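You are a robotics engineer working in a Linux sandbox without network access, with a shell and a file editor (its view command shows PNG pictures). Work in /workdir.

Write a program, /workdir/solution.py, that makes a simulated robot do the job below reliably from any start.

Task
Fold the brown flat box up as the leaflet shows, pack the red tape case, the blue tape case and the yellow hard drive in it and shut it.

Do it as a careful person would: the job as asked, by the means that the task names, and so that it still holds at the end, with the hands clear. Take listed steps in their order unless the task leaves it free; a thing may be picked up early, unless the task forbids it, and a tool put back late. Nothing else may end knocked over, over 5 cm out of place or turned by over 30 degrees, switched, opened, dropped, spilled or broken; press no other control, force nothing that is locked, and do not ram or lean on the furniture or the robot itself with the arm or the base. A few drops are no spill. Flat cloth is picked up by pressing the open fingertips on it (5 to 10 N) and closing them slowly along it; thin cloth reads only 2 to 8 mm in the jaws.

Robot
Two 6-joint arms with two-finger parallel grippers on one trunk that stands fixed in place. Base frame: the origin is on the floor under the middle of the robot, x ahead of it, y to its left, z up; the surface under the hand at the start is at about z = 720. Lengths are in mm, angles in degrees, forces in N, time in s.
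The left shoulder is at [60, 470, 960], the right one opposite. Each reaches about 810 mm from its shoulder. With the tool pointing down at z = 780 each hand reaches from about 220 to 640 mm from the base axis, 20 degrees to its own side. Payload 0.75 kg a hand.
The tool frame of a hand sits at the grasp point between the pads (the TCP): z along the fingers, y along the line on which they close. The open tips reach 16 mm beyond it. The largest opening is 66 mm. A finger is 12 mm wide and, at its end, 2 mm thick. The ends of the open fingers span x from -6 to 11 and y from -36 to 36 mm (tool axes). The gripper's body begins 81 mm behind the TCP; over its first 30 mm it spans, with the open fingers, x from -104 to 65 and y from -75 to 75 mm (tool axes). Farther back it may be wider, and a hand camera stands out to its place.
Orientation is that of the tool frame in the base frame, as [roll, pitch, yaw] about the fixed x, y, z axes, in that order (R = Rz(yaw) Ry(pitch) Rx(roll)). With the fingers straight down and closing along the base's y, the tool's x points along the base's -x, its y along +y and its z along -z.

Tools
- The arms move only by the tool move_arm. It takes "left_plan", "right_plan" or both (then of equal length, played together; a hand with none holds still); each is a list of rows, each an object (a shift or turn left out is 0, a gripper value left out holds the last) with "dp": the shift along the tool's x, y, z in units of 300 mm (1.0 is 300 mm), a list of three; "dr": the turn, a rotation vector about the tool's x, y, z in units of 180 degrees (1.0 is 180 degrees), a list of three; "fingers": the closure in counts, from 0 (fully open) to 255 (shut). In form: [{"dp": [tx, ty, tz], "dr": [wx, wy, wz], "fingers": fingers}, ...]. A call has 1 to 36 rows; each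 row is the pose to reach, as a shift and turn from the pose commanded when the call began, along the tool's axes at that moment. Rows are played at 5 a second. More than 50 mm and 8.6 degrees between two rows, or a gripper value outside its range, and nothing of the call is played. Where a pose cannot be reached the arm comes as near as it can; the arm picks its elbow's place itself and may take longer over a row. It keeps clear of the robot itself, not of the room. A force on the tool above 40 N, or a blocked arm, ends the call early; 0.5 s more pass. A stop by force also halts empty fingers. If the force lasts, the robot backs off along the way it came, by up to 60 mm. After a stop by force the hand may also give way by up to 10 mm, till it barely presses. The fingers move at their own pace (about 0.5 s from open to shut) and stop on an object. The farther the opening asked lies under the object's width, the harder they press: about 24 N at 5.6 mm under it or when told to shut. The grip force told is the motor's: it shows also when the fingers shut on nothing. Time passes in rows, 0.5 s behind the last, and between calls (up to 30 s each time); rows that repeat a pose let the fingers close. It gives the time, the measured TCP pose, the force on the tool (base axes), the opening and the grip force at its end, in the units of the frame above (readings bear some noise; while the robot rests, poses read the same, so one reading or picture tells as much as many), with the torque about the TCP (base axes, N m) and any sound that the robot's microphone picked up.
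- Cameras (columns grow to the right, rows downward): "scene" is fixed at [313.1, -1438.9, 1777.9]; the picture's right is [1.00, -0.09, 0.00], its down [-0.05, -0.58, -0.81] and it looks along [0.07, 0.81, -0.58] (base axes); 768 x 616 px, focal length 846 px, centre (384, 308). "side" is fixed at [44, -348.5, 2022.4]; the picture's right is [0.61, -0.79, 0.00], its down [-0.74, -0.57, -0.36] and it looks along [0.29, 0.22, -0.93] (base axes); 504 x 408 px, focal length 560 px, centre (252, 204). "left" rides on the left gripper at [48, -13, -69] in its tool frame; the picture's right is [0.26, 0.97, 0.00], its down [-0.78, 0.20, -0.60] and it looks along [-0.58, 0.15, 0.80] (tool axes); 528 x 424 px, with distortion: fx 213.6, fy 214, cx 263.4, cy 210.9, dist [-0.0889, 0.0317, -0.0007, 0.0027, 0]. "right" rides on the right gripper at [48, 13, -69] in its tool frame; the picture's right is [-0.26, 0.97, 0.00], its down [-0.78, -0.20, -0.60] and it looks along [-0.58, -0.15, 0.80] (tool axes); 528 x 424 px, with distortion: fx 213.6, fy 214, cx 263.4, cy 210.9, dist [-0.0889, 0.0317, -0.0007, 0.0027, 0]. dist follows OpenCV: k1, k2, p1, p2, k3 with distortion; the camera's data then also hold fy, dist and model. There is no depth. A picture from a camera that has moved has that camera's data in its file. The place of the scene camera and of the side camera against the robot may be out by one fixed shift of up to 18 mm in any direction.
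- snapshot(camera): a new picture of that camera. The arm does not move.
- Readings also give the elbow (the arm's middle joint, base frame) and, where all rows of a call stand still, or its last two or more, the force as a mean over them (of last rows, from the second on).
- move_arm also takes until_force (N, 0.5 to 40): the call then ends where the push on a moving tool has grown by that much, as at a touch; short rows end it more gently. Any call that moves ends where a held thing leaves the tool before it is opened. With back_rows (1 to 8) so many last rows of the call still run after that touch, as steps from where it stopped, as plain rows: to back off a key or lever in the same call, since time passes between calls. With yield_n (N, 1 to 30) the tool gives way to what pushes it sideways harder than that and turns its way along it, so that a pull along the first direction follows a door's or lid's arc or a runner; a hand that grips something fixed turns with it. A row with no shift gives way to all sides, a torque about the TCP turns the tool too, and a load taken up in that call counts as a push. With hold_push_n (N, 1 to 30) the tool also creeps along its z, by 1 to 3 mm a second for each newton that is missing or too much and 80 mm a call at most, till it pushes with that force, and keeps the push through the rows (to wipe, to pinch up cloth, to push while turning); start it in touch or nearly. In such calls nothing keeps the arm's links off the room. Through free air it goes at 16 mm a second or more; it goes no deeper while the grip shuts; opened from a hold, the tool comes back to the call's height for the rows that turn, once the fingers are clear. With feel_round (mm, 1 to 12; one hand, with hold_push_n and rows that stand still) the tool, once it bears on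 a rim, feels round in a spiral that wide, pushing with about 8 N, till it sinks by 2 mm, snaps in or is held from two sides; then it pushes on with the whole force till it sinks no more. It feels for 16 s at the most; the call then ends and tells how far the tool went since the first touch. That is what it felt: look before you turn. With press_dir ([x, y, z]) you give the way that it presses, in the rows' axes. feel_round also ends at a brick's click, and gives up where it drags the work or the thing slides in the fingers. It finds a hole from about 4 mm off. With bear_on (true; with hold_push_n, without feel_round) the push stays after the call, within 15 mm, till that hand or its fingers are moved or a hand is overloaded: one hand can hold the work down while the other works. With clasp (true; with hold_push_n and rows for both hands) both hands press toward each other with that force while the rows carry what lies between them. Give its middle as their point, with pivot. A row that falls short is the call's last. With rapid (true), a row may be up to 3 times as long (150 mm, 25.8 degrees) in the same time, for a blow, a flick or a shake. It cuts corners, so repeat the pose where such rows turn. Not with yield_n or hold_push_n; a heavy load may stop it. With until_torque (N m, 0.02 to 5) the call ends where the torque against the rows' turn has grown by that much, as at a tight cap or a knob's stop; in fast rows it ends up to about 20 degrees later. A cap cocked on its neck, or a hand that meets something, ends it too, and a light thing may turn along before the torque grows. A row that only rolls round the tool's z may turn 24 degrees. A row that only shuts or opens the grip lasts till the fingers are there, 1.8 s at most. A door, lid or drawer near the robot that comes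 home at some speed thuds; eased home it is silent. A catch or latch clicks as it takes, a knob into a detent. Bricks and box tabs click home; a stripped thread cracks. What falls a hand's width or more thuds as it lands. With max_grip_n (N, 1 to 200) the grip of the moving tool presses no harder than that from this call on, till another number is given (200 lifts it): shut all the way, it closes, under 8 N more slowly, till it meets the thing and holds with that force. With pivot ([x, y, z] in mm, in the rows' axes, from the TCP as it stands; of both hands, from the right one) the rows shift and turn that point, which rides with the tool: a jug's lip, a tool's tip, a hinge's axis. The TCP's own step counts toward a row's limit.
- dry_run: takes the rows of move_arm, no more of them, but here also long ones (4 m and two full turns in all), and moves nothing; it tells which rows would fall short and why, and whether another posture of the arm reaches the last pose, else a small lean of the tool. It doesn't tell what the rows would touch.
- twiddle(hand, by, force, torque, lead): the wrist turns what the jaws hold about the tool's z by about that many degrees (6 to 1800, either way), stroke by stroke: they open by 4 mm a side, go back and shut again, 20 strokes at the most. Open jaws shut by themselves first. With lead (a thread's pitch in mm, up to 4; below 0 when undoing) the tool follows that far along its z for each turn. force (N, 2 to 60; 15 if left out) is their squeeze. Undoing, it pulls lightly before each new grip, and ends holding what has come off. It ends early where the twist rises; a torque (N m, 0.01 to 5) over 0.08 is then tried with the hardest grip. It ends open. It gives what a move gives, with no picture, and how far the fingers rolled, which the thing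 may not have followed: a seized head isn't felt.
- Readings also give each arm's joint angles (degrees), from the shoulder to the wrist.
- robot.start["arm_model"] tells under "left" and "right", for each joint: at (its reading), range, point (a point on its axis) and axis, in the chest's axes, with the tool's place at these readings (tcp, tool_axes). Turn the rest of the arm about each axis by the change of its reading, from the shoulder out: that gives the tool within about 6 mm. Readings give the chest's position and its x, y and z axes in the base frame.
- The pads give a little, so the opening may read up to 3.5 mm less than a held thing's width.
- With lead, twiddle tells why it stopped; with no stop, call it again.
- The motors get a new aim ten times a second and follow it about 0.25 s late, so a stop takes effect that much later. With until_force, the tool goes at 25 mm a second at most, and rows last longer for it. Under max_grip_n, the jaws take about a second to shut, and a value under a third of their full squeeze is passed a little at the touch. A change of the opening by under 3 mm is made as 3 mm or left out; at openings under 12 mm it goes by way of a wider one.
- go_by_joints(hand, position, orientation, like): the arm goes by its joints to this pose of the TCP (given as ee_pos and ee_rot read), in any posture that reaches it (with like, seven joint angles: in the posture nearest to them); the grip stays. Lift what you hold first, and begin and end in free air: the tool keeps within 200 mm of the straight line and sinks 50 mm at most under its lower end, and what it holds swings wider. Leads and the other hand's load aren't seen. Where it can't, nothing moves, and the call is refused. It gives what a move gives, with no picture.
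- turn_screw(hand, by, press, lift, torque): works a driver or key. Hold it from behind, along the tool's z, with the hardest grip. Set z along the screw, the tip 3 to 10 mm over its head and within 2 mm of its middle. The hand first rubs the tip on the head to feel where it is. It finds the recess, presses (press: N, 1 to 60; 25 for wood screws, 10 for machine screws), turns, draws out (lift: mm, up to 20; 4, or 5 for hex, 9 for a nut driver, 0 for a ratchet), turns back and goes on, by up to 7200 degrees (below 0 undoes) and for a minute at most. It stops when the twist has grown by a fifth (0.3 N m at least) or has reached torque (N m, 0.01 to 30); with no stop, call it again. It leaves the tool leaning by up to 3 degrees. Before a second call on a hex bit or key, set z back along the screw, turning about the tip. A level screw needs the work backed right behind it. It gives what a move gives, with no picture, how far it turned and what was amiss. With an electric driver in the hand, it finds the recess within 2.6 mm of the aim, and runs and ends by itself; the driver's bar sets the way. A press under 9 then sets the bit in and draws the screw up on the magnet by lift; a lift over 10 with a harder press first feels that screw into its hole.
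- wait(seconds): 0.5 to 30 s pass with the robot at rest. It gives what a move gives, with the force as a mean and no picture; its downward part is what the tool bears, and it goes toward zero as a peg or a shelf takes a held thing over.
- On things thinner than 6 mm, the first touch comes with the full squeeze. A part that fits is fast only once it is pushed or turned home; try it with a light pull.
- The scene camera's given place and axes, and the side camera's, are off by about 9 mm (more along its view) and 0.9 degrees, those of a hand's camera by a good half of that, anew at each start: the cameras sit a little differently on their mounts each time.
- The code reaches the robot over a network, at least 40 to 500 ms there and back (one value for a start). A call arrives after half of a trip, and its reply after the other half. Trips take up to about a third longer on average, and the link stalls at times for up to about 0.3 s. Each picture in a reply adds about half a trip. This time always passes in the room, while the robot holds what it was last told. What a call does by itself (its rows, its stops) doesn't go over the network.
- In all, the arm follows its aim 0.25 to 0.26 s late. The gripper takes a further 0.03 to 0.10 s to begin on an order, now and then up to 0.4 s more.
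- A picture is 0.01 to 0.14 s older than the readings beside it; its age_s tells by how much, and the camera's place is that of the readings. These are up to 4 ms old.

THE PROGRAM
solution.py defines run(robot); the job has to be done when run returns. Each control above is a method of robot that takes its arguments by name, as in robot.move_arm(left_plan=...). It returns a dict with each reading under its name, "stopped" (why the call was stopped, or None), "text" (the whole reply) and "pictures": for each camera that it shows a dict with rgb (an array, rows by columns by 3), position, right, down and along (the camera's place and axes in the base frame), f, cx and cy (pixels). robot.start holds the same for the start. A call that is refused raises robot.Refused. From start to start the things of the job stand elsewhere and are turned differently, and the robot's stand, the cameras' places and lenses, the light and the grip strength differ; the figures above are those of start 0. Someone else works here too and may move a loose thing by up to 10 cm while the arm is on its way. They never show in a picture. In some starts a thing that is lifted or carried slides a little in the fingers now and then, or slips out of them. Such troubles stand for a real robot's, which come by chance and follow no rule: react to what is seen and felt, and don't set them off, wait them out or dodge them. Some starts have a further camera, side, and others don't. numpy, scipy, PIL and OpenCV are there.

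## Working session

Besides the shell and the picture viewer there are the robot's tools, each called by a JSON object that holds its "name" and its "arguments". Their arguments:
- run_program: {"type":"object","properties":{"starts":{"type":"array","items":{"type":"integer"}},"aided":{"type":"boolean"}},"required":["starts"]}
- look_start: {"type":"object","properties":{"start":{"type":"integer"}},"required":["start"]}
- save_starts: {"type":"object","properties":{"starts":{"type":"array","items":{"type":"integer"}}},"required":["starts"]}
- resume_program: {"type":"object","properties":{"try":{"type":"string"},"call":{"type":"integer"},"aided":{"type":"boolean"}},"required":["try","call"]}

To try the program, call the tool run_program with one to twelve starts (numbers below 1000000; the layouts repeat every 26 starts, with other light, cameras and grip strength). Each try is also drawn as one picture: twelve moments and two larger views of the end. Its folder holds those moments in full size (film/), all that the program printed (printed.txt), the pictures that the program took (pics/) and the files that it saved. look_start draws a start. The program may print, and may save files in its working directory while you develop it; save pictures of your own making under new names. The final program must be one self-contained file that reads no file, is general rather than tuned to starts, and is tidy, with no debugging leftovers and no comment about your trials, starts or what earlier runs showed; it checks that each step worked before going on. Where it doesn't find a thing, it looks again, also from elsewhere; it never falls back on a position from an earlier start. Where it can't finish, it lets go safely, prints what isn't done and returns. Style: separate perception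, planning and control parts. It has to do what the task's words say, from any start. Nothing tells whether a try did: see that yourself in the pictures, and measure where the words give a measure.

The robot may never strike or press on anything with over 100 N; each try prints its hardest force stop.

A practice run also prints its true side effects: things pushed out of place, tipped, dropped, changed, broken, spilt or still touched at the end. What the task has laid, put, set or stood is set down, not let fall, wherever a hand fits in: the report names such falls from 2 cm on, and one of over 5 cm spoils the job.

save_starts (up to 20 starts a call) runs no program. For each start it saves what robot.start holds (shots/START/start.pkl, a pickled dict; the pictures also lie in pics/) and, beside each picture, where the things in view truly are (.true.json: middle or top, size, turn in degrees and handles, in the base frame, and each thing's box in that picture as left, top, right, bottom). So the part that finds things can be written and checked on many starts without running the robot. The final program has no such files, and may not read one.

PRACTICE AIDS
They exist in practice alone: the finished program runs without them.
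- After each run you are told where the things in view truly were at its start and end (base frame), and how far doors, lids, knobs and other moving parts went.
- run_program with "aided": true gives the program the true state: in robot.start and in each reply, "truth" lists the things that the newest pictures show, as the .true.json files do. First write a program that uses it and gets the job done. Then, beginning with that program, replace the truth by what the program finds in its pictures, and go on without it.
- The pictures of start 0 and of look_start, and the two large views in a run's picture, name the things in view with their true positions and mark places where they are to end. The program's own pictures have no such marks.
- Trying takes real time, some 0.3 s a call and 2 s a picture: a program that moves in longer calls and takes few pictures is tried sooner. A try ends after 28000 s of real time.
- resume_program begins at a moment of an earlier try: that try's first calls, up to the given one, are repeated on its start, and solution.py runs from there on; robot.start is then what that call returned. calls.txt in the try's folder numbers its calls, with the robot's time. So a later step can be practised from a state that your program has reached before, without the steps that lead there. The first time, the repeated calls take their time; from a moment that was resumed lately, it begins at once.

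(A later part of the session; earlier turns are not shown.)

```bash
cd /workdir; cat src/60_control.py src/70_hands.py src/80_fold.py
```

```text
# ======================================================================================================
# Control
# ======================================================================================================

STIFFNESS = np.array([5.5, 5.2, 4.6, 1.6, 2.0, 1.0])    # N m for a degree


def droop(side, q):
    """How far each joint rests beyond its command, and how far friction holds it back, in degrees."""
    reach = np.linalg.norm((chain(side, q)[1] - SHOULDER[side])[:2])
    return (np.array([0, 0.175 + 0.0026 * reach, 0.42, 0, 0, 0]),
            np.array([0.17, 0.025 + 0.0026 * reach, 0.42, 0.22, 0.3, 0.25]))


def read_pose(reply, side):
    R = Rotation.from_euler("xyz", reply[side + "_ee_rot"], degrees=True).as_matrix()
    return pose(reply[side + "_ee_pos"], R)


def read_joints(reply, side):
    """The six joint angles, refined by the tool's pose, which is read more finely."""
    q = np.delete(np.array(reply[side + "_joint angles"], float), 2)
    fine = joints_for(side, read_pose(reply, side), q)
    return fine if fine is not None and np.abs(fine - q).max() < 0.6 else q


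class Arm:
    """One arm's readings, and the commands that make its soft joints reach a key."""

    def __init__(self, side, start):
        self.side = side
        self.offset = np.zeros(6)       # true joint angles less read ones
        self.read(start)
        self.wanted_gap = OPEN
        self.give_up()

    def read(self, reply):
        self.q = read_joints(reply, self.side)
        self.force = np.array(reply[self.side + "_contact_force"])
        self.gap = reply[self.side + "_finger_gap"]

    def give_up(self):
        """Takes the arm as it stands for the aim, as the robot does after a stop."""
        self.aim, self.command = self.q.copy(), tool_pose(self.side, self.q)
        self.sense, self.load, self.push, self.at = np.zeros(6), np.zeros(6), NO_PUSH, 0.0

    @property
    def joints(self):
        return self.q + self.offset

    @property
    def pose(self):
        return tool_pose(self.side, self.joints)

    @property
    def key(self):
        return Key(tool_pose(self.side, self.aim + self.offset), self.wanted_gap, self.push, self.at)

    @property
    def shape(self):
        return ArmShape.at(self.side, self.joints, self.gap)

    @property
    def miss(self):
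        """How far the fingertips stand from where they should."""
        return apply(self.pose, TIP) - apply(self.key.pose, TIP)

    def command_for(self, key):
        q = joints_for(self.side, key.pose, self.aim + self.offset)
        if q is None or (q < JOINT_RANGE[:, 0] + 2).any() or (q > JOINT_RANGE[:, 1] - 2).any():
            raise Mishap(f"a pose is out of the {self.side} hand's reach")
        torque = jacobian(self.side, q, TIP + [0, key.at, 0]).T @ key.push * np.degrees(1e-3)
        self.push, self.at = key.push, key.at
        return self.command_for_joints(q, torque / STIFFNESS)

    def command_for_joints(self, q, load):
        q = q - self.offset
        self.sense = np.clip(self.sense + (q + load - self.aim - self.load) / 0.15, -1, 1)
        self.aim, self.load = q, load
        sag, friction = droop(self.side, q)
        return q + load - sag + friction * self.sense

    def corrected_command(self):
        """The command that takes out what is left of each joint's error."""
        error = np.where(np.abs(self.aim - self.q) < 0.08, 0.0, self.aim - self.q)
        sag, friction = droop(self.side, self.aim)
        onward = joints_for(self.side, self.command, self.q) + error
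        back = self.aim + self.load - sag + 0.8 * friction * np.sign(error)
        command = np.where(error * self.sense < 0, back, onward)
        self.sense = np.where(error != 0, np.sign(error), self.sense)
        return command


class Rig:
    """The robot's calls: keys in, rows out. A call that is stopped or refused raises Mishap."""

    def __init__(self, robot):
        self.robot = robot
        self.arms = {side: Arm(side, robot.start) for side in SIDES}
        self.heard = ""

    def call(self, name, **arguments):
        try:
            reply = getattr(self.robot, name)(**arguments)
        except self.robot.Refused as refusal:
            raise Mishap(f"{name} was refused: {refusal}") from None
        if "left_ee_pos" in reply:
            for arm in self.arms.values():
                arm.read(reply)
        self.heard += " ".join(line for line in reply["text"].lower().splitlines() if "sound" in line)
        return reply

    def picture(self, camera):
        return self.call("snapshot", camera=camera)["pictures"][camera]

    def jump(self, side, q):
        """Goes by the joints, through free air."""
        arm = self.arms[side]
        command = arm.command_for_joints(q, np.zeros(6))
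        T, arm.push = tool_pose(side, command), NO_PUSH
        try:
            reply = self.call("go_by_joints", hand=side, position=list(T[:3, 3]), like=list(np.insert(command, 2, 0)),
                              orientation=list(Rotation.from_matrix(T[:3, :3]).as_euler("xyz", degrees=True)))
            if reply["stopped"]:
                raise Mishap(f"the {side} arm was stopped: {reply['stopped']}")
        except Mishap:
            arm.give_up()
            raise
        arm.command = T

    def follow(self, side, keys, step=12.0, turn=7.0, dwell=0, fingers=True, **options):
        """Moves through keys (in the base frame), by about 'step' mm and 'turn' degrees a row."""
        arm, rows = self.arms[side], []
        for key in keys:
            last = arm.key
            distance, angle = apart(last.pose, key.pose)
            count = int(np.ceil(max(distance / step, angle / turn, np.linalg.norm(key.push - last.push) / 7, 1) - 0.05))
            for t in np.arange(1, count + 1) / count:
                between = last.toward(key, t)
                if fingers:
                    arm.wanted_gap = between.gap
                rows.append((tool_pose(side, arm.command_for(between)), arm.wanted_gap))
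        self.play(side, rows + rows[-1:] * dwell, **options)

    def grip(self, side, gap, force=200, rows=3):
        arm = self.arms[side]
        arm.wanted_gap = gap
        self.play(side, [(arm.command, gap)] * rows, max_grip_n=force)

    def settle(self, side, within=1.5):
        arm = self.arms[side]
        for _ in range(3):
            if np.linalg.norm(arm.miss) > within:
                self.play(side, [(tool_pose(side, arm.corrected_command()), arm.wanted_gap)])

    def play(self, side, rows, **options):
        """Plays commanded poses with their openings, split into the steps and calls that the robot takes."""
        arm, steps = self.arms[side], []
        for before, (T, gap) in zip([arm.command] + [T for T, _ in rows], rows):
            count = int(max(np.divide(apart(before, T), (48, 8.3)))) + 1
            steps += [(blend(before, T, i / count), gap) for i in range(1, count + 1)]
        for first in range(0, len(steps), 36):
            part, back = steps[first:first + 36], inv(arm.command)
            plan = [{"dp": list((back @ T)[:3, 3] / 300), "dr": list(rotvec((back @ T)[:3, :3]) / 180),
                     "fingers": int(round(np.clip(255 * (1 - gap / OPEN), 0, 255)))} for T, gap in part]
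            try:
                reply = self.call("move_arm", **{side + "_plan": plan}, **options)
                if reply["stopped"] or "out of reach" in reply["text"]:
                    raise Mishap(f"the {side} arm was stopped: {reply['stopped'] or 'out of reach'}")
            except Mishap:
                arm.give_up()
                raise
            arm.command = part[-1][0]


class Hands:
    """The moves that all steps share: going to the work, landing, holding the box down and sliding it."""

    def __init__(self, rig, eyes, scene):
        self.rig, self.eyes, self.scene = rig, eyes, scene
        self.arms = rig.arms
        self.hold = None        # the plan of the hand that holds the box down

    def on_box(self, keys):
        return [key.moved(self.scene.box) for key in keys]

    def travel(self, side, q, but=None):
        arm = self.arms[side]
        if np.abs(q - arm.aim - arm.offset).max() > 1.5:
            for stop in route(side, arm.joints, q, arm.gap, self.scene, self.arms[OTHER[side]].shape, but):
                self.rig.jump(side, stop)

    def park(self, side):
        self.travel(side, joints_for(side, PARK[side]))

    def go_to(self, choice, but=None):
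        """Takes a hand to where its plan hovers; an idle other hand that is in the way goes first."""
        side, other = choice.plan.side, OTHER[choice.plan.side]
        if not (self.hold and self.hold.side == other) and choice.shape.distance_to_arm(self.arms[other].shape) < 60:
            self.park(other)
        self.travel(side, choice.joints[0], but)

    def land(self, side, key, press=0.0, within=1.5):
        """Comes down on a key from where the hand hovers."""
        if abs(key.gap - self.arms[side].wanted_gap) > 6:
            self.rig.grip(side, key.gap, rows=2)
        self.rig.follow(side, [key.above(HOVER), key.above(8)], step=20, max_grip_n=200)
        self.rig.settle(side, within)
        self.rig.follow(side, [key.above(4), key] + [key.pressing(press)] * (press > 0), step=4)

    def rise(self, side, gap=None, height=HOVER):
        key = self.arms[side].key.above(0)
        free = key._replace(gap=key.gap if gap is None else gap)
        self.rig.follow(side, [key, key.above(3), free.above(6), free.above(12), free.above(height)], step=20, max_grip_n=200)

    def let_go(self):
        if self.hold:
            side, self.hold = self.hold.side, None
            self.rise(side, height=HOVER + 15)

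    def recover(self):
        """After a mishap: opens the hands that are low, lifts them, and looks again."""
        self.hold = None
        for side, arm in self.arms.items():
            height = TABLE + 90 - apply(arm.pose, TIP)[2]
            if height > 0:
                arm.give_up()
                self.rise(side, min(arm.gap + 14, OPEN) if arm.gap > 2 else 0.0, max(height, 15))
        self.eyes.look_at_box()

    def with_travel(self, plans):
        """The same plans, dearer by the way that each hand has to go."""
        def way(plan):
            distance, angle = apart(self.arms[plan.side].pose, self.scene.box @ plan.keys[0].pose)
            return min(distance / 150 + angle / 30, 3.0)
        return [plan._replace(cost=plan.cost + way(plan)) for plan in plans]

    def choose(self, step):
        """Chooses the plans of a step, keeping the present hold if it will do."""
        step = step._replace(work=self.with_travel(step.work))
        if self.hold and step.hold:
            work, hold, room = step._replace(hold=[self.hold]).choose(self.scene)
            if room > 3:
                return work, hold, room
        return step.choose(self.scene)

    def prepare(self, step):
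        """Makes room for a step, sets the holding hand and brings the working one over its work. Gives its plan."""
        for _ in range(4):
            work, hold, room = self.choose(step)
            if room < 2 and self.make_room([step]):
                continue
            if room < 0:
                raise Mishap("no hand can get at the work")
            planned = self.scene.box
            if not (hold and hold.plan is self.hold):
                self.let_go()
                if hold and not self.take_hold(hold, planned):
                    continue
            self.go_to(work)
            self.eyes.look_at_box()
            if self.still_at(planned):
                return work.plan
            self.let_go()
        raise Mishap("the box does not stay where it is seen")

    def still_at(self, planned):
        distance, angle = apart(planned, self.scene.box)
        return distance < 14 and angle < 4

    def take_hold(self, choice, planned):
        self.go_to(choice)
        self.eyes.look_at_box()
        if not self.still_at(planned):
            return False
        self.land(choice.plan.side, self.on_box(choice.plan.keys)[-1], press=17, within=4)
        self.hold = choice.plan
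        return True

    def make_room(self, steps):
        """Slides the box to the nearest place that leaves these steps enough room. Tells whether it moved."""
        grips = list(wall_grip_plans(self.scene))
        handle = Step(grips or [plan for side in SIDES for plan in hold_plans(side, [(0, 0, CARD), (60, 0, CARD)])])
        choice = self.choose(handle)[0]
        place = better_place(self.scene, steps, choice.plan, (0, -10, 10, -20, 20, -30, 30) if grips else (0,))
        if place is None or choice.room < 0:
            return False
        self.let_go()
        planned, side = self.scene.box, choice.plan.side
        self.go_to(choice)
        self.eyes.look_at_box()
        if self.still_at(planned):
            key = choice.plan.keys[-1]
            self.land(side, key.moved(self.scene.box), press=0 if grips else 13, within=3)
            if grips:
                self.rig.grip(side, 0)
            else:
                key = key.pressing(13)
            way = [key.moved(blend(self.scene.box, lying(place), t)) for t in np.linspace(0, 1, 5)[1:]]
            self.rig.follow(side, way, turn=4, fingers=False)
            self.scene.box = lying(place)
            self.rig.grip(side, key.gap, rows=2)
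            self.rise(side)
            self.eyes.look_at_box()
        return True
# ======================================================================================================
# The job
# ======================================================================================================

SQUEEZE, EDGE_PINCH = 8, 13


def spring_back(angle):
    """Where a crease comes to rest after it has been bent to this angle."""
    return max(0.62 * angle - 8, 0.0)


class Folder:
    """The folding steps of the leaflet."""

    def __init__(self, hands):
        self.hands, self.rig, self.eyes, self.scene = hands, hands.rig, hands.eyes, hands.scene
        self.angles = hands.scene.angles

    def until(self, done, attempt, what, tries):
        """Repeats an attempt until the pictures show that it is done."""
        for _ in range(tries):
            if done():
                return
            try:
                attempt()
            except Mishap as mishap:
                print(f"{what}: {mishap}")
                self.hands.recover()
        if not done():
            raise Stuck(f"could not {what}")

    # ---- sides, wings and the tuck flap

    def fold_flap(self, name, goal, end):
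        def attempt():
            plan = self.hands.prepare(Step(list(flap_plans(name, self.angles[name], end))))
            self.roll_flap(plan.side, plan.style, name, end)
            self.eyes.look_at_box(touched=[name])

        self.until(lambda: self.angles[name] >= goal, attempt, f"fold the {name} up", 9)

    def roll_flap(self, side, jaws, name, end):
        arm, length, rest = self.rig.arms[side], flap_length(name), max(self.angles[name], 0.0)
        start = flap_start(jaws, length, rest)
        self.hands.land(side, start.moved(self.scene.box), press=15 if rest <= FLAT else PRESS - 3)
        try:
            if rest <= FLAT:
                self.lift_flat_flap(side, jaws, length, rest)
            else:
                self.turn_raised_flap(side, flap_roll(jaws, length, rest, start.gap - 5, end))
        except Mishap as mishap:
            print(f"the {name}: {mishap}")
        arm.wanted_gap = arm.gap
        keys = flap_release(jaws, inv(self.scene.box) @ arm.pose, min(arm.gap, OPEN))
        self.rig.follow(side, self.hands.on_box(keys), max_grip_n=200)
        self.hands.rise(side)

    def lift_flat_flap(self, side, jaws, length, rest):
        arm = self.rig.arms[side]
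        self.rig.grip(side, 0, force=EDGE_PINCH, rows=1)
        if arm.gap < length - 14:
            raise Mishap("the finger missed the edge")
        keys = self.hands.on_box(flap_roll(jaws, length, rest, arm.gap, 180).values())
        out = (self.scene.box @ jaws.crease)[:3, 0]
        shift = pose(out * ((apply(arm.pose, TIP) - apply(keys[0].pose, TIP)) @ out))
        self.scene.box, keys = shift @ self.scene.box, [key.moved(shift) for key in keys]
        self.rig.follow(side, keys[:4], turn=5, fingers=False)
        self.rig.follow(side, keys[4:], turn=5, fingers=False, max_grip_n=SQUEEZE)

    def turn_raised_flap(self, side, roll):
        tight = lambda low, high, by: self.hands.on_box([key._replace(gap=key.gap - by) for angle, key in roll.items()
                                                         if low <= angle < high])
        self.rig.follow(side, tight(0, 113, 5), turn=5, max_grip_n=SQUEEZE)
        if max(roll) >= 113:
            self.rig.follow(side, tight(113, 180, 2.5), dwell=10, max_grip_n=200)

    # ---- the ears

    def ear_step(self, name):
        return Step(list(ear_plans(name, self.angles[name], "right")), EAR_HOLDS)

    def fold_ears(self):
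        def attempt():
            plan = self.hands.prepare(self.ear_step(name))
            way = lambda *span: self.hands.on_box(ear_way(name, plan.style, np.linspace(*span)))
            keys = way(ear_start(self.angles[name]), 135, 12)
            self.rig.grip(plan.side, 0, rows=1)
            self.rig.follow(plan.side, [keys[0].above(HOVER), keys[0]], step=20)
            self.rig.follow(plan.side, keys[1:], dwell=5)
            back = way(135, 45, 5)
            self.rig.follow(plan.side, back + [back[-1].above(HOVER)], step=20)
            self.angles[name] = 78.0
            self.eyes.look_at_box(touched=[name])

        if any(self.angles[name] < 62 for name in EARS):
            self.hands.make_room([self.ear_step(name) for name in EARS])
        for name in EARS:
            self.until(lambda: self.angles[name] >= 62, attempt, f"turn the {name} in", 4)
        self.hands.let_go()

    # ---- the front

    def top_bend(self):
        return self.angles["top"] + self.angles["inner"]

    def front_locked(self):
        return self.angles["front"] > 80 and self.top_bend() > 165

    def close_front(self):
        step = Step(list(front_plans("left")), FLOOR_HOLDS)

        def attempt():
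            jaws = self.hands.prepare(step).style
            if self.top_bend() < 18:
                keys = self.hands.on_box(front_first_stroke(jaws))
                self.hands.land("left", keys[0])
                self.rig.follow("left", keys[1:], step=10)
                self.angles.update(top=15.0, inner=15.0)
            elif self.top_bend() < 52:
                keys = self.hands.on_box(front_second_stroke(jaws))
                self.hands.land("left", keys[0], within=3)
                self.rig.follow("left", keys[1:], step=10)
                self.angles.update(front=8.0, top=30.0, inner=30.0)
            else:
                self.roll_front(jaws)
            self.hands.rise("left", OPEN, HOVER + 15)
            self.eyes.look_at_box(touched=["front", "top", "inner"])

        self.hands.make_room([step, Step(list(squeeze_plans("right", (-60, 60))))])
        self.until(self.front_locked, attempt, "lock the front wall", 8)

    def roll_front(self, jaws):
        keys = self.hands.on_box(front_roll(jaws))
        self.hands.land("left", keys[0], within=3)
        self.rig.follow("left", keys[1:], step=10)
        self.angles.update(front=90.0, top=75.0, inner=75.0)
        self.hands.let_go()
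        left = self.rig.arms["left"].shape
        choices = [beside(c, left) for c in ranked(squeeze_plans("right", (-60, -75, 60, 75)), self.scene, keep=40)
                   if c.room >= 0]
        choice = max(choices, key=lambda c: c.score)
        self.hands.travel("right", choice.joints[0])
        keys = self.hands.on_box(front_squeeze(choice.plan.style))
        self.hands.land("right", keys[0], within=3)
        self.rig.follow("right", keys[1:] + [keys[-1]._replace(gap=0.0)], dwell=3)
        self.angles.update(top=90.0, inner=90.0)
        self.rig.grip("right", 30, rows=2)
        self.hands.rise("right", 30, HOVER + 15)


EAR_HOLDS = list(hold_plans("left", [(0, 0, CARD), (0, -55, CARD), (0, -98, CARD), (0, -148, CARD),
                                     (60, -148, CARD), (-60, -148, CARD)]))
FLOOR_HOLDS = list(hold_plans("right", [(10, 10, CARD), (10, 45, CARD), (-40, 30, CARD), (50, 30, CARD)]))
```

```bash
cd /workdir; cat dev/harness.py dev/emu.py dev/f1.py dev/f2.py dev/last.sh dev/build.py dev/mont.py; cat solution.py
```

```text
"""dev harness: truth in place of perception, logging, save/load"""
import sys,pickle,traceback,time
import sol
from sol import *
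np.set_printoptions(precision=1,suppress=True,linewidth=220)
NAMES={'front wall':'front','wall top':'top','inner wall':'inner','back wall':'back','lid flap':'tuck','right lid wing':'right wing','left lid wing':'left wing',
 'sideR':'right side','sideL':'left side','fearR':'right front ear','fearL':'left front ear','bearR':'right back ear','bearL':'left back ear','wingR':'right wing','wingL':'left wing'}
def short(n): return ''.join(w[0] for w in n.split()) if ' ' in n else n[:2]
def things(truth):
    return {NAMES.get(n,n):t for t in truth or [] for n in [t['name'].replace('brown flat box ','').replace('brown flat ','')]}
def hinge_mid(n):
    p=PANELS[n];ax=np.abs(p.axis);on=p.outline[np.abs((p.outline-p.hinge)@ax[::-1])<1]@ax
    return np.r_[np.array(p.hinge)*ax[::-1]+ax*(on.max()+on.min())/2,1.5]
class DevRig(Rig):
    calls=0;verbose=True
    def __init__(s,robot):
        super().__init__(robot);s.known={};s.now={};s.shots=[];s.take(robot.start)
    def take(s,r):
        s.now=things(r.get('truth'));s.known.update(s.now)
    def call(s,name,**kw):
        s.calls+=1;r=super().call(name,**kw);s.last=r;s.take(r);s.t=r.get('t',getattr(s,'t',0))
        for l in r['text'].split('\n'):
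            if l and not l.startswith(('t:','left_','right_','chest','left joints','right joints','taken','stops so far')): print('TEXT',s.calls,l[:200])
        side=kw.get('hand') or ('left' if 'left_plan' in kw else 'right' if 'right_plan' in kw else None)
        if side and s.verbose and name=='move_arm' and apply(s.arms[side].pose,TIP)[2]<TABLE+s.verbose: s.report(side,len(kw[side+'_plan']))
        return r
    def log(s,side,r,tag=''):
        a=s.arms[side];c=joints_for(side,a.command,a.q);T=tool_pose(side,a.q)
        Jr=np.array([rotvec(tool_pose(side,a.q+d)[:3,:3]@T[:3,:3].T) for d in np.eye(6)*1e-3]).T*1e3
        tau=jacobian(side,a.q,np.zeros(3)).T@a.force*np.degrees(1e-3)+Jr.T@np.array(r[side+'_torque'])
        s.__dict__.setdefault('data',[]).append(dict(tag=tag,side=side,cmd=c,q=a.q.copy(),tau=tau,F=a.force.copy(),aim=a.aim.copy(),sense=a.sense.copy(),load=a.load.copy(),push=a.push.copy()))
    def true_angles(s): return {n:s.known[n]['now'] for n in CREASES if n in s.known}
    def true_box(s):
        b=s.known['box'];x=np.array([*b['centre'][:2],b['yaw']]);F=panel_poses({**dict.fromkeys(CREASES,0.),**s.true_angles()})
        ns=[n for n in CREASES if 'pivot' in s.now.get(n,{}) and 'wing' not in n and 'ear' not in n]
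        if len(ns)>2 and 'box' in s.now:
            P=np.array([apply(F[n],hinge_mid(n)) for n in ns]+[[0,0,1.5]]);Q=np.array([s.now[n]['pivot'] for n in ns]+[b['centre']])
            x=least_squares(lambda x:(apply(lying(x),P)-Q)[:,:2].ravel(),x).x
        return lying(x)
    def state(s):
        b=s.known.get('box',{});a=s.true_angles();last=getattr(s,'shown',{});ch={n:v for n,v in a.items() if abs(v-last.get(n,0))>=2.5};s.shown={**last,**ch}
        return 'box %s %s%s %s'%([int(v) for v in b.get('centre',[])[:2]],b.get('yaw'),' tilt%s'%b['tilt'] if b.get('tilt') else '',' '.join('%s=%.0f'%(short(n),v) for n,v in ch.items()))
    def report(s,side,n):
        if 'box' not in s.known: return
        a=s.arms[side];B=s.true_box();f=lambda v:'[%s]'%' '.join('%.0f'%x for x in v)
        print('%d %s%d tip %s miss %s F %s gap %.0f | %s'%(s.calls,side[0],n,f(apply(inv(B)@a.pose,TIP)),f(a.miss@B[:3,:3]),f(a.force@B[:3,:3]),a.gap,s.state()))
class TruthEyes:
    def __init__(s,rig,scene,record=False): s.rig=rig;s.scene=scene;s.record=record
    def look_at_box(s,touched=()):
        rig=s.rig
        for cam in (('left','right','scene','side') if s.record else ('side',)):
            p=rig.picture(cam)
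            if s.record: rig.shots.append((rig.calls,cam,p,{k:(a.q.copy(),a.gap) for k,a in rig.arms.items()},rig.true_box(),rig.true_angles()))
        s.scene.box=rig.true_box();s.scene.angles.update(rig.true_angles())
        for n,t in rig.known.items():
            if n in ITEM_SIZES: s.scene.items[n]=lying([*t['centre'][:2],t['yaw']],t['foot_top_z'][0])
            if n=='small work board': s.scene.bystanders['board']=Block(lying([*t['centre'][:2],t['yaw']],726),BOARD_SIZE/2)
        if touched: print(rig.calls,'look',rig.state())
def setup(robot,offsets=None,record=False):
    rig=DevRig(robot);rig.verbose=45;scene=Scene();eyes=TruthEyes(rig,scene,record)
    for k,v in (offsets or {}).items(): rig.arms[k].offset=v
    return Hands(rig,eyes,scene)
def save(hands,name):
    rig=hands.rig;r,shots=rig.robot,rig.shots;rig.robot=None;rig.shots=[];pickle.dump(hands,open(name+'.pkl','wb'));rig.robot=r
    if shots: pickle.dump(shots,open(name+'_shots.pkl','wb'))
    print('saved',name,'at call',rig.calls,'t',rig.t)
def load(robot,path):
    hands=pickle.load(open('/workdir/runs/'+path+'.pkl','rb'));hands.rig.robot=robot;return hands
def guard(main):
    def run(robot):
        try: main(robot)
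        except Exception: traceback.print_exc(file=sys.stdout)
        print(' '*3000)
    return run
"""My own rough physics model of box and arms, with the robot's call interface (design aid only)."""
import mujoco
from clear import *
from ctl import slerp
import sol
STIFF=np.array([5.8,5.2,5.,1.7,2.,1.]);FRICTION=np.array([.15,.2,.2,.2,.25,.25]);sag=lambda k,q:sol.droop(k,q)[0]
LAG=5
def fmt(a): return ' '.join('%.6g'%v for v in np.ravel(a))
def crease_len(n):
    _,pt,ax,poly=PANELS[n];poly=np.array(poly,float);ax=np.array(ax,float);nr=np.array([-ax[1],ax[0]])
    on=poly[np.abs((poly-pt)@nr)<1]@ax;return on.max()-on.min()
def xml(place,mu,mut,kc,items):
    meshes=[];M=1e-3
    def panel(n,origin):
        par,pt,ax,poly=PANELS[n];o=np.array([0,0,0.]) if par is None else np.array([pt[0],pt[1],1.5])
        poly=np.array(poly,float)
        if n=='inner': poly=np.array(symmetric([(96.3,-167),(99.1,-126.3)]))
        V=np.array([[x,y,z] for x,y in poly for z in (0,3)])-o;meshes.append('<mesh name="%s" vertex="%s"/>'%(n,fmt(V*M)))
        if par is None: s='<body name="floor" pos="%s" euler="0 0 %g"><freejoint name="box"/>'%(fmt(np.array([place[0],place[1],720])*M),place[2])
        else:
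            k=kc*crease_len(n)*M*57.3
            s='<body name="%s" pos="%s"><joint name="%s" axis="%g %g 0" stiffness="%g" damping="%g" armature="2e-5" range="-90 178"/>'%(n,fmt((o-origin)*M),n,ax[0],ax[1],k,k*.03)
        s+='<geom type="mesh" mesh="%s" density="170" contype="1" conaffinity="3" friction="%g"/>'%(n,mut)
        return s+''.join(panel(c,o) for c,v in PANELS.items() if v[0]==n)+'</body>'
    box=panel('floor',np.zeros(3));arms='';act='';eq=''
    for sg in (1,-1):
        V=[(x,sg*y,16-b) for b,lo,hi in((0,-3.5,8.5),(66,-27,29)) for x in(lo,hi) for y in(.05*b,min(1.6+.42*b,26))]
        meshes.append('<mesh name="f%d" vertex="%s"/>'%(sg,fmt(np.array(V)*M)))
    for side,s in SIGN.items():
        J=lambda i,ax:'<joint name="%s%d" axis="%s" frictionloss="%g" damping="%g" armature="%g" solreffriction=".005 1" solimpfriction=".99 .999 .001"/>'%(side,i,fmt(ax),FRICTION[i]*STIFF[i],STIFF[i]*57.3*.08,STIFF[i]*.05)
        I='<inertial pos="0 0 0" mass=".2" diaginertia="1e-3 1e-3 1e-3"/>';G='contype="2" conaffinity="0" priority="1" friction="%g" condim="4"'%mu
        F=''.join('<body name="%sf%d" gravcomp="1"><inertial pos="0 0 0" mass=".1" diaginertia="1e-4 1e-4 1e-4"/><joint name="%sf%d" type="slide" axis="0 %d 0" range="-.0003 .034" damping="100" armature="1"/><geom name="%sf%d" type="mesh" mesh="f%d" %s/></body>'%(side,g,side,g,g,side,g,g,G) for g in(1,-1))
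        hand='<geom name="%srail" type="box" size=".02 .075 .0135" pos="0 0 -.0865" %s/><geom name="%sbracket" type="box" size=".04 .023 .02" pos="-.076 0 -.12" %s/><geom name="%scam" type="box" size=".013 .013 .011" pos=".052 %g -.075" %s/>'%(side,G,side,G,side,.013*s,G)
        arms+='<body pos="%s" gravcomp="1">%s%s%s<body pos=".06 0 .3" gravcomp="1">%s%s<body pos="0 0 .3" gravcomp="1">%s%s%s%s<body name="%stool" pos="0 0 .1998" gravcomp="1">%s%s%s</body></body></body></body>'%(fmt(SHOULDER[side]*M),I,J(0,[0,0,s]),J(1,[0,1,0]),I,J(2,[0,1,0]),I,J(3,[0,0,s]),J(4,[0,1,0]),J(5,[0,0,s]),side,I,hand,F)
        act+=''.join('<position joint="%s%d" kp="%g"/>'%(side,i,STIFF[i]*57.3) for i in range(6))+'<position joint="%sf1" kp="17000" forcelimited="true" forcerange="-66 66"/>'%side
        eq+='<joint joint1="%sf1" joint2="%sf-1" solref=".005 1" solimp=".99 .999 .001"/>'%(side,side)
    its=''.join('<body name="item%d" pos="%s" euler="0 0 %g"><freejoint/><geom type="box" size="%s" mass=".07" contype="1" conaffinity="3" friction="%g"/></body>'%(i,fmt(np.array(p)*M),yaw,fmt(np.array(sz)*M/2),mut) for i,(p,yaw,sz) in enumerate(items))
    return '<mujoco><compiler angle="degree"/><option timestep=".002" integrator="implicitfast" cone="elliptic" impratio="10" noslip_iterations="2"/><default><geom solref=".005 1" solimp=".97 .995 .001"/></default><asset>%s</asset><worldbody><geom name="table" type="plane" size="2 2 .1" pos="0 0 .72" contype="1" conaffinity="3" friction="%g"/>%s%s%s</worldbody><actuator>%s</actuator><equality>%s</equality></mujoco>'%(''.join(meshes),mut,box,its,arms,act,eq)
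class Emu:
    class Refused(Exception): pass
    def __init__(s,place=(420,-150,180),mu=.9,mut=.55,kc=.045,angles=None,items=(),park=None):
        s.m=mujoco.MjModel.from_xml_string(xml(place,mu,mut,kc,items));s.d=mujoco.MjData(s.m)
        s.adr={n:s.m.joint(n).qposadr[0] for n in HINGES};s.ha=np.array(list(s.adr.values()));s.rho=np.zeros(len(s.ha))
        s.qa={k:np.array([s.m.joint(k+str(i)).qposadr[0] for i in range(6)]) for k in SIGN};s.u={k:7*i for i,k in enumerate(SIGN)}
        s.hist={};s.lag=LAG;s.qp={};s.cmd={};s.qc={};s.qf={};s.want={k:66. for k in SIGN};s.fg={k:66. for k in SIGN};s.limit={k:33. for k in SIGN};s.frames=[];s.film=False;s.latched=False;s.peak=0
        for i,n in enumerate(HINGES): s.rho[i]=(angles or {}).get(n,0);s.d.qpos[s.ha[i]]=np.radians(s.rho[i])
        for k in SIGN:
            s.put(k,ik(k,pose([300,-SIGN[k]*400,1000],np.diag([-1.,1,-1]))))
            for g in(1,-1): s.d.qpos[s.m.joint('%sf%d'%(k,g)).qposadr[0]]=.033
        s.run(.3);s.start=s.reply()
    def put(s,k,q): s.cmd[k]=fk(k,q);s.qc[k]=q.copy();s.qf[k]=q.copy();s.d.qpos[s.qa[k]]=np.radians(q+sag(k,q))
    def angles(s): return dict(zip(HINGES,np.degrees(s.d.qpos[s.ha])))
    def B(s): b=s.d.body('floor');return pose(b.xpos*1e3,b.xmat.reshape(3,3))
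    def gap(s,k): return sum(s.d.qpos[s.m.joint('%sf%d'%(k,g)).qposadr[0]] for g in(1,-1))*1e3
    def force(s,k):
        F=np.zeros(3);f=np.zeros(6)
        for i,c in enumerate(s.d.contact):
            for g,sg in((c.geom1,-1),(c.geom2,1)):
                if s.m.geom(g).name.startswith(k): mujoco.mj_contactForce(s.m,s.d,i,f);F+=sg*c.frame.reshape(3,3).T@f[:3]
        return F
    def run(s,t,to=None):
        s.sag={k:sag(k,s.qc[k]) for k in SIGN}
        play={k:np.maximum(sol.droop(k,s.qc[k])[1]-FRICTION,0) for k in SIGN}
        n=int(round(t/.02));q0={k:v.copy() for k,v in s.qc.items()}
        for i in range(n):
            for k in SIGN:
                if to and k in to: s.qc[k]=q0[k]+(to[k]-q0[k])*(i+1)/n
                s.qf[k]+=(s.qc[k]-s.qf[k])*.13;h=s.hist.setdefault(k,[s.want[k]]*s.lag);h.append(s.want[k]);s.fg[k]+=np.clip(h.pop(0)-s.fg[k],-2.6,2.6)
                s.qp[k]=np.clip(s.qp.get(k,s.qf[k]),s.qf[k]-play[k],s.qf[k]+play[k]);s.d.ctrl[s.u[k]:s.u[k]+6]=np.radians(s.qp[k]+s.sag[k]);s.d.ctrl[s.u[k]+6]=(s.fg[k]-(6 if s.want[k]<.1 else 0))/2e3
                s.m.actuator_forcerange[s.u[k]+6]=[-2*s.limit[k],2*s.limit[k]]
            th=np.degrees(s.d.qpos[s.ha]);e=th-s.rho
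            s.rho=np.clip(s.rho,np.minimum(.62*th-9,th),np.maximum(.62*th+9+np.maximum(0,.38*th),th))
            s.rho+=np.maximum(.62*th-2-s.rho,0)*.02/9*(e>15)
            s.m.qpos_spring[s.ha]=np.radians(s.rho)
            a=s.angles()
            if not s.latched and abs(a['front']-90)<6 and a['top']+a['inner']>172:
                s.latched=True
            if s.latched:
                for h in('front','top','inner'): s.m.qpos_spring[s.adr[h]]=np.pi/2;s.m.jnt_stiffness[s.m.joint(h).id]=8.
            mujoco.mj_step(s.m,s.d,10)
            if s.film and int(round(s.d.time/.02))%10==0: s.frames.append((s.d.time,s.d.geom_xpos.copy(),s.d.geom_xmat.copy(),s.angles()))
        s.peak=max(s.peak,*(np.linalg.norm(s.force(k)) for k in SIGN))
    def reply(s,stopped=None):
        r={'t':s.d.time,'stopped':stopped,'text':'','pictures':{}}
        for k in SIGN:
            q=np.degrees(s.d.qpos[s.qa[k]]);T=fk(k,q)
            r.update({k+'_ee_pos':T[:3,3],k+'_ee_rot':rpy(T[:3,:3]),k+'_joint angles':np.insert(q,2,0),k+'_contact_force':s.force(k),k+'_torque':np.zeros(3),k+'_finger_gap':s.gap(k),k+'_grasp_force':abs(s.d.actuator_force[s.u[k]+6])/2})
        B=s.B();r['truth']=[{'name':'box','centre':list(B[:3,3]+[0,0,1.5]),'yaw':round(rpy(B[:3,:3])[2],1),'tilt':int(np.degrees(np.arccos(min(1,B[2,2]))))}]+[{'name':n,'now':v} for n,v in s.angles().items()]
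        return r
    def move_arm(s,left_plan=None,right_plan=None,max_grip_n=None,**kw):
        plans={k:p for k,p in(('left',left_plan),('right',right_plan)) if p};base={k:s.cmd[k] for k in plans}
        for k in plans:
            if max_grip_n: s.limit[k]=min(33,max_grip_n)
        for i in range(len(list(plans.values())[0])):
            to={}
            for k,p in plans.items():
                row=p[i];s.cmd[k]=base[k]@pose(np.array(row['dp'])*300,from_rotvec(np.array(row['dr'])*180));to[k]=ik(k,s.cmd[k],s.qc[k])
                if 'fingers' in row:
                    w=66*(1-row['fingers']/255);d=w-s.want[k]
                    if abs(d)>=3 or w<.1: s.want[k]=w
                    elif abs(d)>=1.5: s.want[k]=min(66,s.want[k]+3*np.sign(d))
            s.run(.2,to)
            for k in plans:
                if np.linalg.norm(s.force(k))>40:
                    for k in plans: q=np.degrees(s.d.qpos[s.qa[k]]);s.qc[k]=q;s.cmd[k]=fk(k,q)
                    s.run(.5);return s.reply('force limit in row %d'%(i+1))
        s.run(.9);return s.reply()
    def go_by_joints(s,hand,position,orientation,like):
        q=np.delete(like,2);s.cmd[hand]=fk(hand,q);s.run(1.,{hand:q});s.run(.8);return s.reply()
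    def wait(s,seconds): s.run(seconds);return s.reply()
    def snapshot(s,camera): return {'stopped':None,'text':'','truth':s.reply()['truth'],'pictures':{camera:None}}
    def draw(s,name,view,centre,n=12,scale=2.,size=(330,290),frames=None,cols=4,only=None):
        """view: rows right, up of the picture, in the base frame."""
        frames=frames or s.frames;view=np.array(view,float);tiles=[]
        for i in np.linspace(0,len(frames)-1,n).round().astype(int):
            t,X,Rm,a=frames[i];im=np.full((size[1],size[0],3),255,'u1');px=lambda P:(((P-centre)@view.T*[1,-1]*scale+np.array(size)/2)*16).astype('i4')
            if abs(view[1][2])>.9: y=px(np.array([[0,0,720.]]))[0,1]//16;cv2.line(im,(0,y),(size[0],y),(150,150,150))
            for g in range(1,s.m.ngeom):
                nm=s.m.geom(g).name or s.m.body(s.m.geom_bodyid[g]).name;hand=nm.startswith(('left','right'))
                if only and not hand and not nm.startswith(only): continue
                if s.m.geom_dataid[g]>=0: m=s.m.geom_dataid[g];V=s.m.mesh_vert[s.m.mesh_vertadr[m]:s.m.mesh_vertadr[m]+s.m.mesh_vertnum[m]]
                else: V=np.array([[x,y,z] for x in(-1,1) for y in(-1,1) for z in(-1,1)])*s.m.geom_size[g]
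                cv2.polylines(im,[cv2.convexHull(px((V@Rm[g].reshape(3,3).T+X[g])*1e3))],True,(200,0,0) if hand else (0,140,0) if 'ear' in nm else (0,0,200) if 'wing' in nm else (20,70,130),1,cv2.LINE_AA,4)
            cv2.putText(im,'%.1f '%t+' '.join('%s%.0f'%(k[:2]+k[-1]*(k[-1] in'RL'),v) for k,v in a.items() if abs(v)>3 and (not only or k.startswith(only)))[:50],(2,12),0,.36,(0,0,0));cv2.rectangle(im,(0,0),(size[0]-1,size[1]-1),(0,0,0));tiles.append(im)
        cv2.imwrite('/workdir/viz/'+name+'.png',np.vstack([np.hstack(tiles[i:i+cols]) for i in range(0,n,cols)]))
from harness import *
from emu import Emu
t0=time.time()
robot=Emu((400,-77,-178));robot.film=True;hands=setup(robot);F=Folder(hands);hands.eyes.look_at_box();hands.rig.verbose=0
hands.scene.bystanders['board']=Block(lying([521,272,28],726),BOARD_SIZE/2)
F.fold_flap('right side',74,150);F.fold_flap('left side',74,150);print(time.time()-t0)
F.fold_ears();print(time.time()-t0);hands.rig.verbose=100
F.close_front();print(time.time()-t0,robot.latched,robot.d.time)
from harness import *
from emu import Emu
import io,contextlib
EM={v:k for k,v in NAMES.items() if k[-1] in 'RL'}
def trial(name,rest,place,mu=.9,kc=.045,err=(0,0,0),flip=None,end=143,film=None,verbose=0):
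    robot=Emu(place,mu=mu,kc=kc,angles={EM.get(name,name):rest});robot.film=True;hands=setup(robot);F=Folder(hands);hands.rig.verbose=verbose;hands.eyes.look_at_box()
    plans=[p for p in flap_plans(name,rest,end) if p.side=='right'];c=ranked(plans,hands.scene)[0];hands.rig.jump('right',c.joints[0]);robot.frames=[]
    B0=hands.scene.box;C=B0@c.plan.style.crease;hands.scene.box=pose(C[:3,0]*err[0]+UP*err[1])@B0;hands.scene.angles[name]=rest+err[2]
    try:
        F.roll_flap('right',c.plan.style,name,end)
        tag=''
    except Mishap as e: tag='!'
    n=EM.get(name,name)
    if film: robot.draw(film,[C[:3,0],[0,0,1]],apply(C,[0,0,40]),n=20,cols=5,size=(280,220),scale=2,only=('floor','lid',n))
    return '%3.0f>%3.0f%s d%2.0f F%2.0f'%(max(f[3][n] for f in robot.frames),robot.angles()[n],tag,np.linalg.norm((robot.B()-B0)[:2,3]),robot.peak)

def job(a): return trial(a[0],a[1],a[2],**a[3])
def table(cases,rests,variants=(dict(),dict(mu=.7),dict(kc=.055),dict(err=(2,1,3)),dict(err=(-2,-1,-3)))):
    import multiprocessing as mp
    with mp.Pool(2) as pool:
        for name,place in cases:
            for rest in rests: print('%-10s %2d'%(name,rest),' | '.join(pool.map(job,[(name,rest,place,kw) for kw in variants],1)),flush=True)
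CASES=(('right side',(430,-150,180)),('left side',(380,-200,180)),('tuck',(420,-100,180)))
if __name__=='__main__': table(CASES,(0,15,30,42,58,75))
#!/bin/bash
d=$(ls -d /workdir/runs/* | tail -${1:-1} | head -1); echo $d; grep -v '^ *$' $d/printed.txt | cut -c1-${2:-260}
import glob,sys
parts=[open(f).read().rstrip('\n') for f in sorted(glob.glob('/workdir/src/*.py'))]
text='\n\n\n'.join(p.lstrip('\n') for p in parts)+'\n'
open('/workdir/dev/sol.py','w').write(text)
if len(sys.argv)>1: open('/workdir/solution.py','w').write(text)
import sys,cv2,numpy as np
def mont(files,out='/workdir/viz/m.png',cols=2,w=600):
    T=[]
    for f in files:
        im=cv2.imread(f) if isinstance(f,str) else f
        im=cv2.resize(im,(w,int(w*.803)),interpolation=cv2.INTER_AREA if im.shape[1]>w else cv2.INTER_CUBIC)
        if isinstance(f,str): im=(255*(im/255.)**.65).astype('u1');cv2.putText(im,f.split('/')[-1],(4,14),0,.5,(0,255,255))
        T.append(im)
    while len(T)%cols: T.append(T[0]*0)
    cv2.imwrite(out,np.vstack([np.hstack(T[i:i+cols]) for i in range(0,len(T),cols)]))
if __name__=='__main__': mont(sys.argv[1:])
import sys; sys.path.insert(0,'/workdir/dev')
from harness import *
@guard
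def run(robot):
    import exp
    old,kw=pickle.load(open('/workdir/runs/007_start17/cal.pkl','rb'))
    hands=setup(robot,{k:a.offset for k,a in old.arm.items()});rig=hands.rig;rig.calls=34;rig.verbose=0;side='right';arm=rig.arms[side];S=hands.scene;hands.eyes.look_at_box()
    rng=np.random.default_rng(0);rig.grip(side,0)
    def go(k,tag,**kw):
        q0=arm.q.copy();rig.follow(side,k,**kw);rig.log(side,rig.last,tag);rig.data[-1]['q0']=q0
    n=0
    while n<16:
        P=np.array([rng.uniform(290,560),rng.uniform(-200,0),723.]);R=rz(rng.uniform(0,360))@ry(rng.uniform(0,35))@DOWN@rz(rng.uniform(0,360))
        ax=[np.r_[heading(a),0] for a in rng.uniform(0,360)+np.array([0,90])]
        K=lambda v,z=0,p=0:Key(tips_at(P+UP*z,from_rotvec(v)@R),0.,-UP*p)
        V=[ax[0]*10,-ax[0]*10,ax[1]*10+UP*8,-ax[1]*10-UP*8]
        c=rate(Plan(side,[K([0,0,0],60)]+[K(v) for v in V]),S,np.eye(4))
        if c.room<4 or abs(P[0]-400)>135 : continue
        n+=1
        try:
            hands.travel(side,c.joints[0]);rig.log(side,rig.last,'jump')
            go([K([0,0,0],25)],'free')
            for v in V: go([K(v,25)],'free')
            p=(12,20,26)[n%3]
            go([K([0,0,0],8),K([0,0,0],3),K([0,0,0],3,p*.6)],'land',step=5)
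            for v in V: go([K(v,3,p)],'press',turn=5)
            go([K(V[-1],3),K(V[-1],60)],'free')
        except Mishap as e: print(e);hands.recover()
    pickle.dump(rig.data,open('data.pkl','wb'))
```

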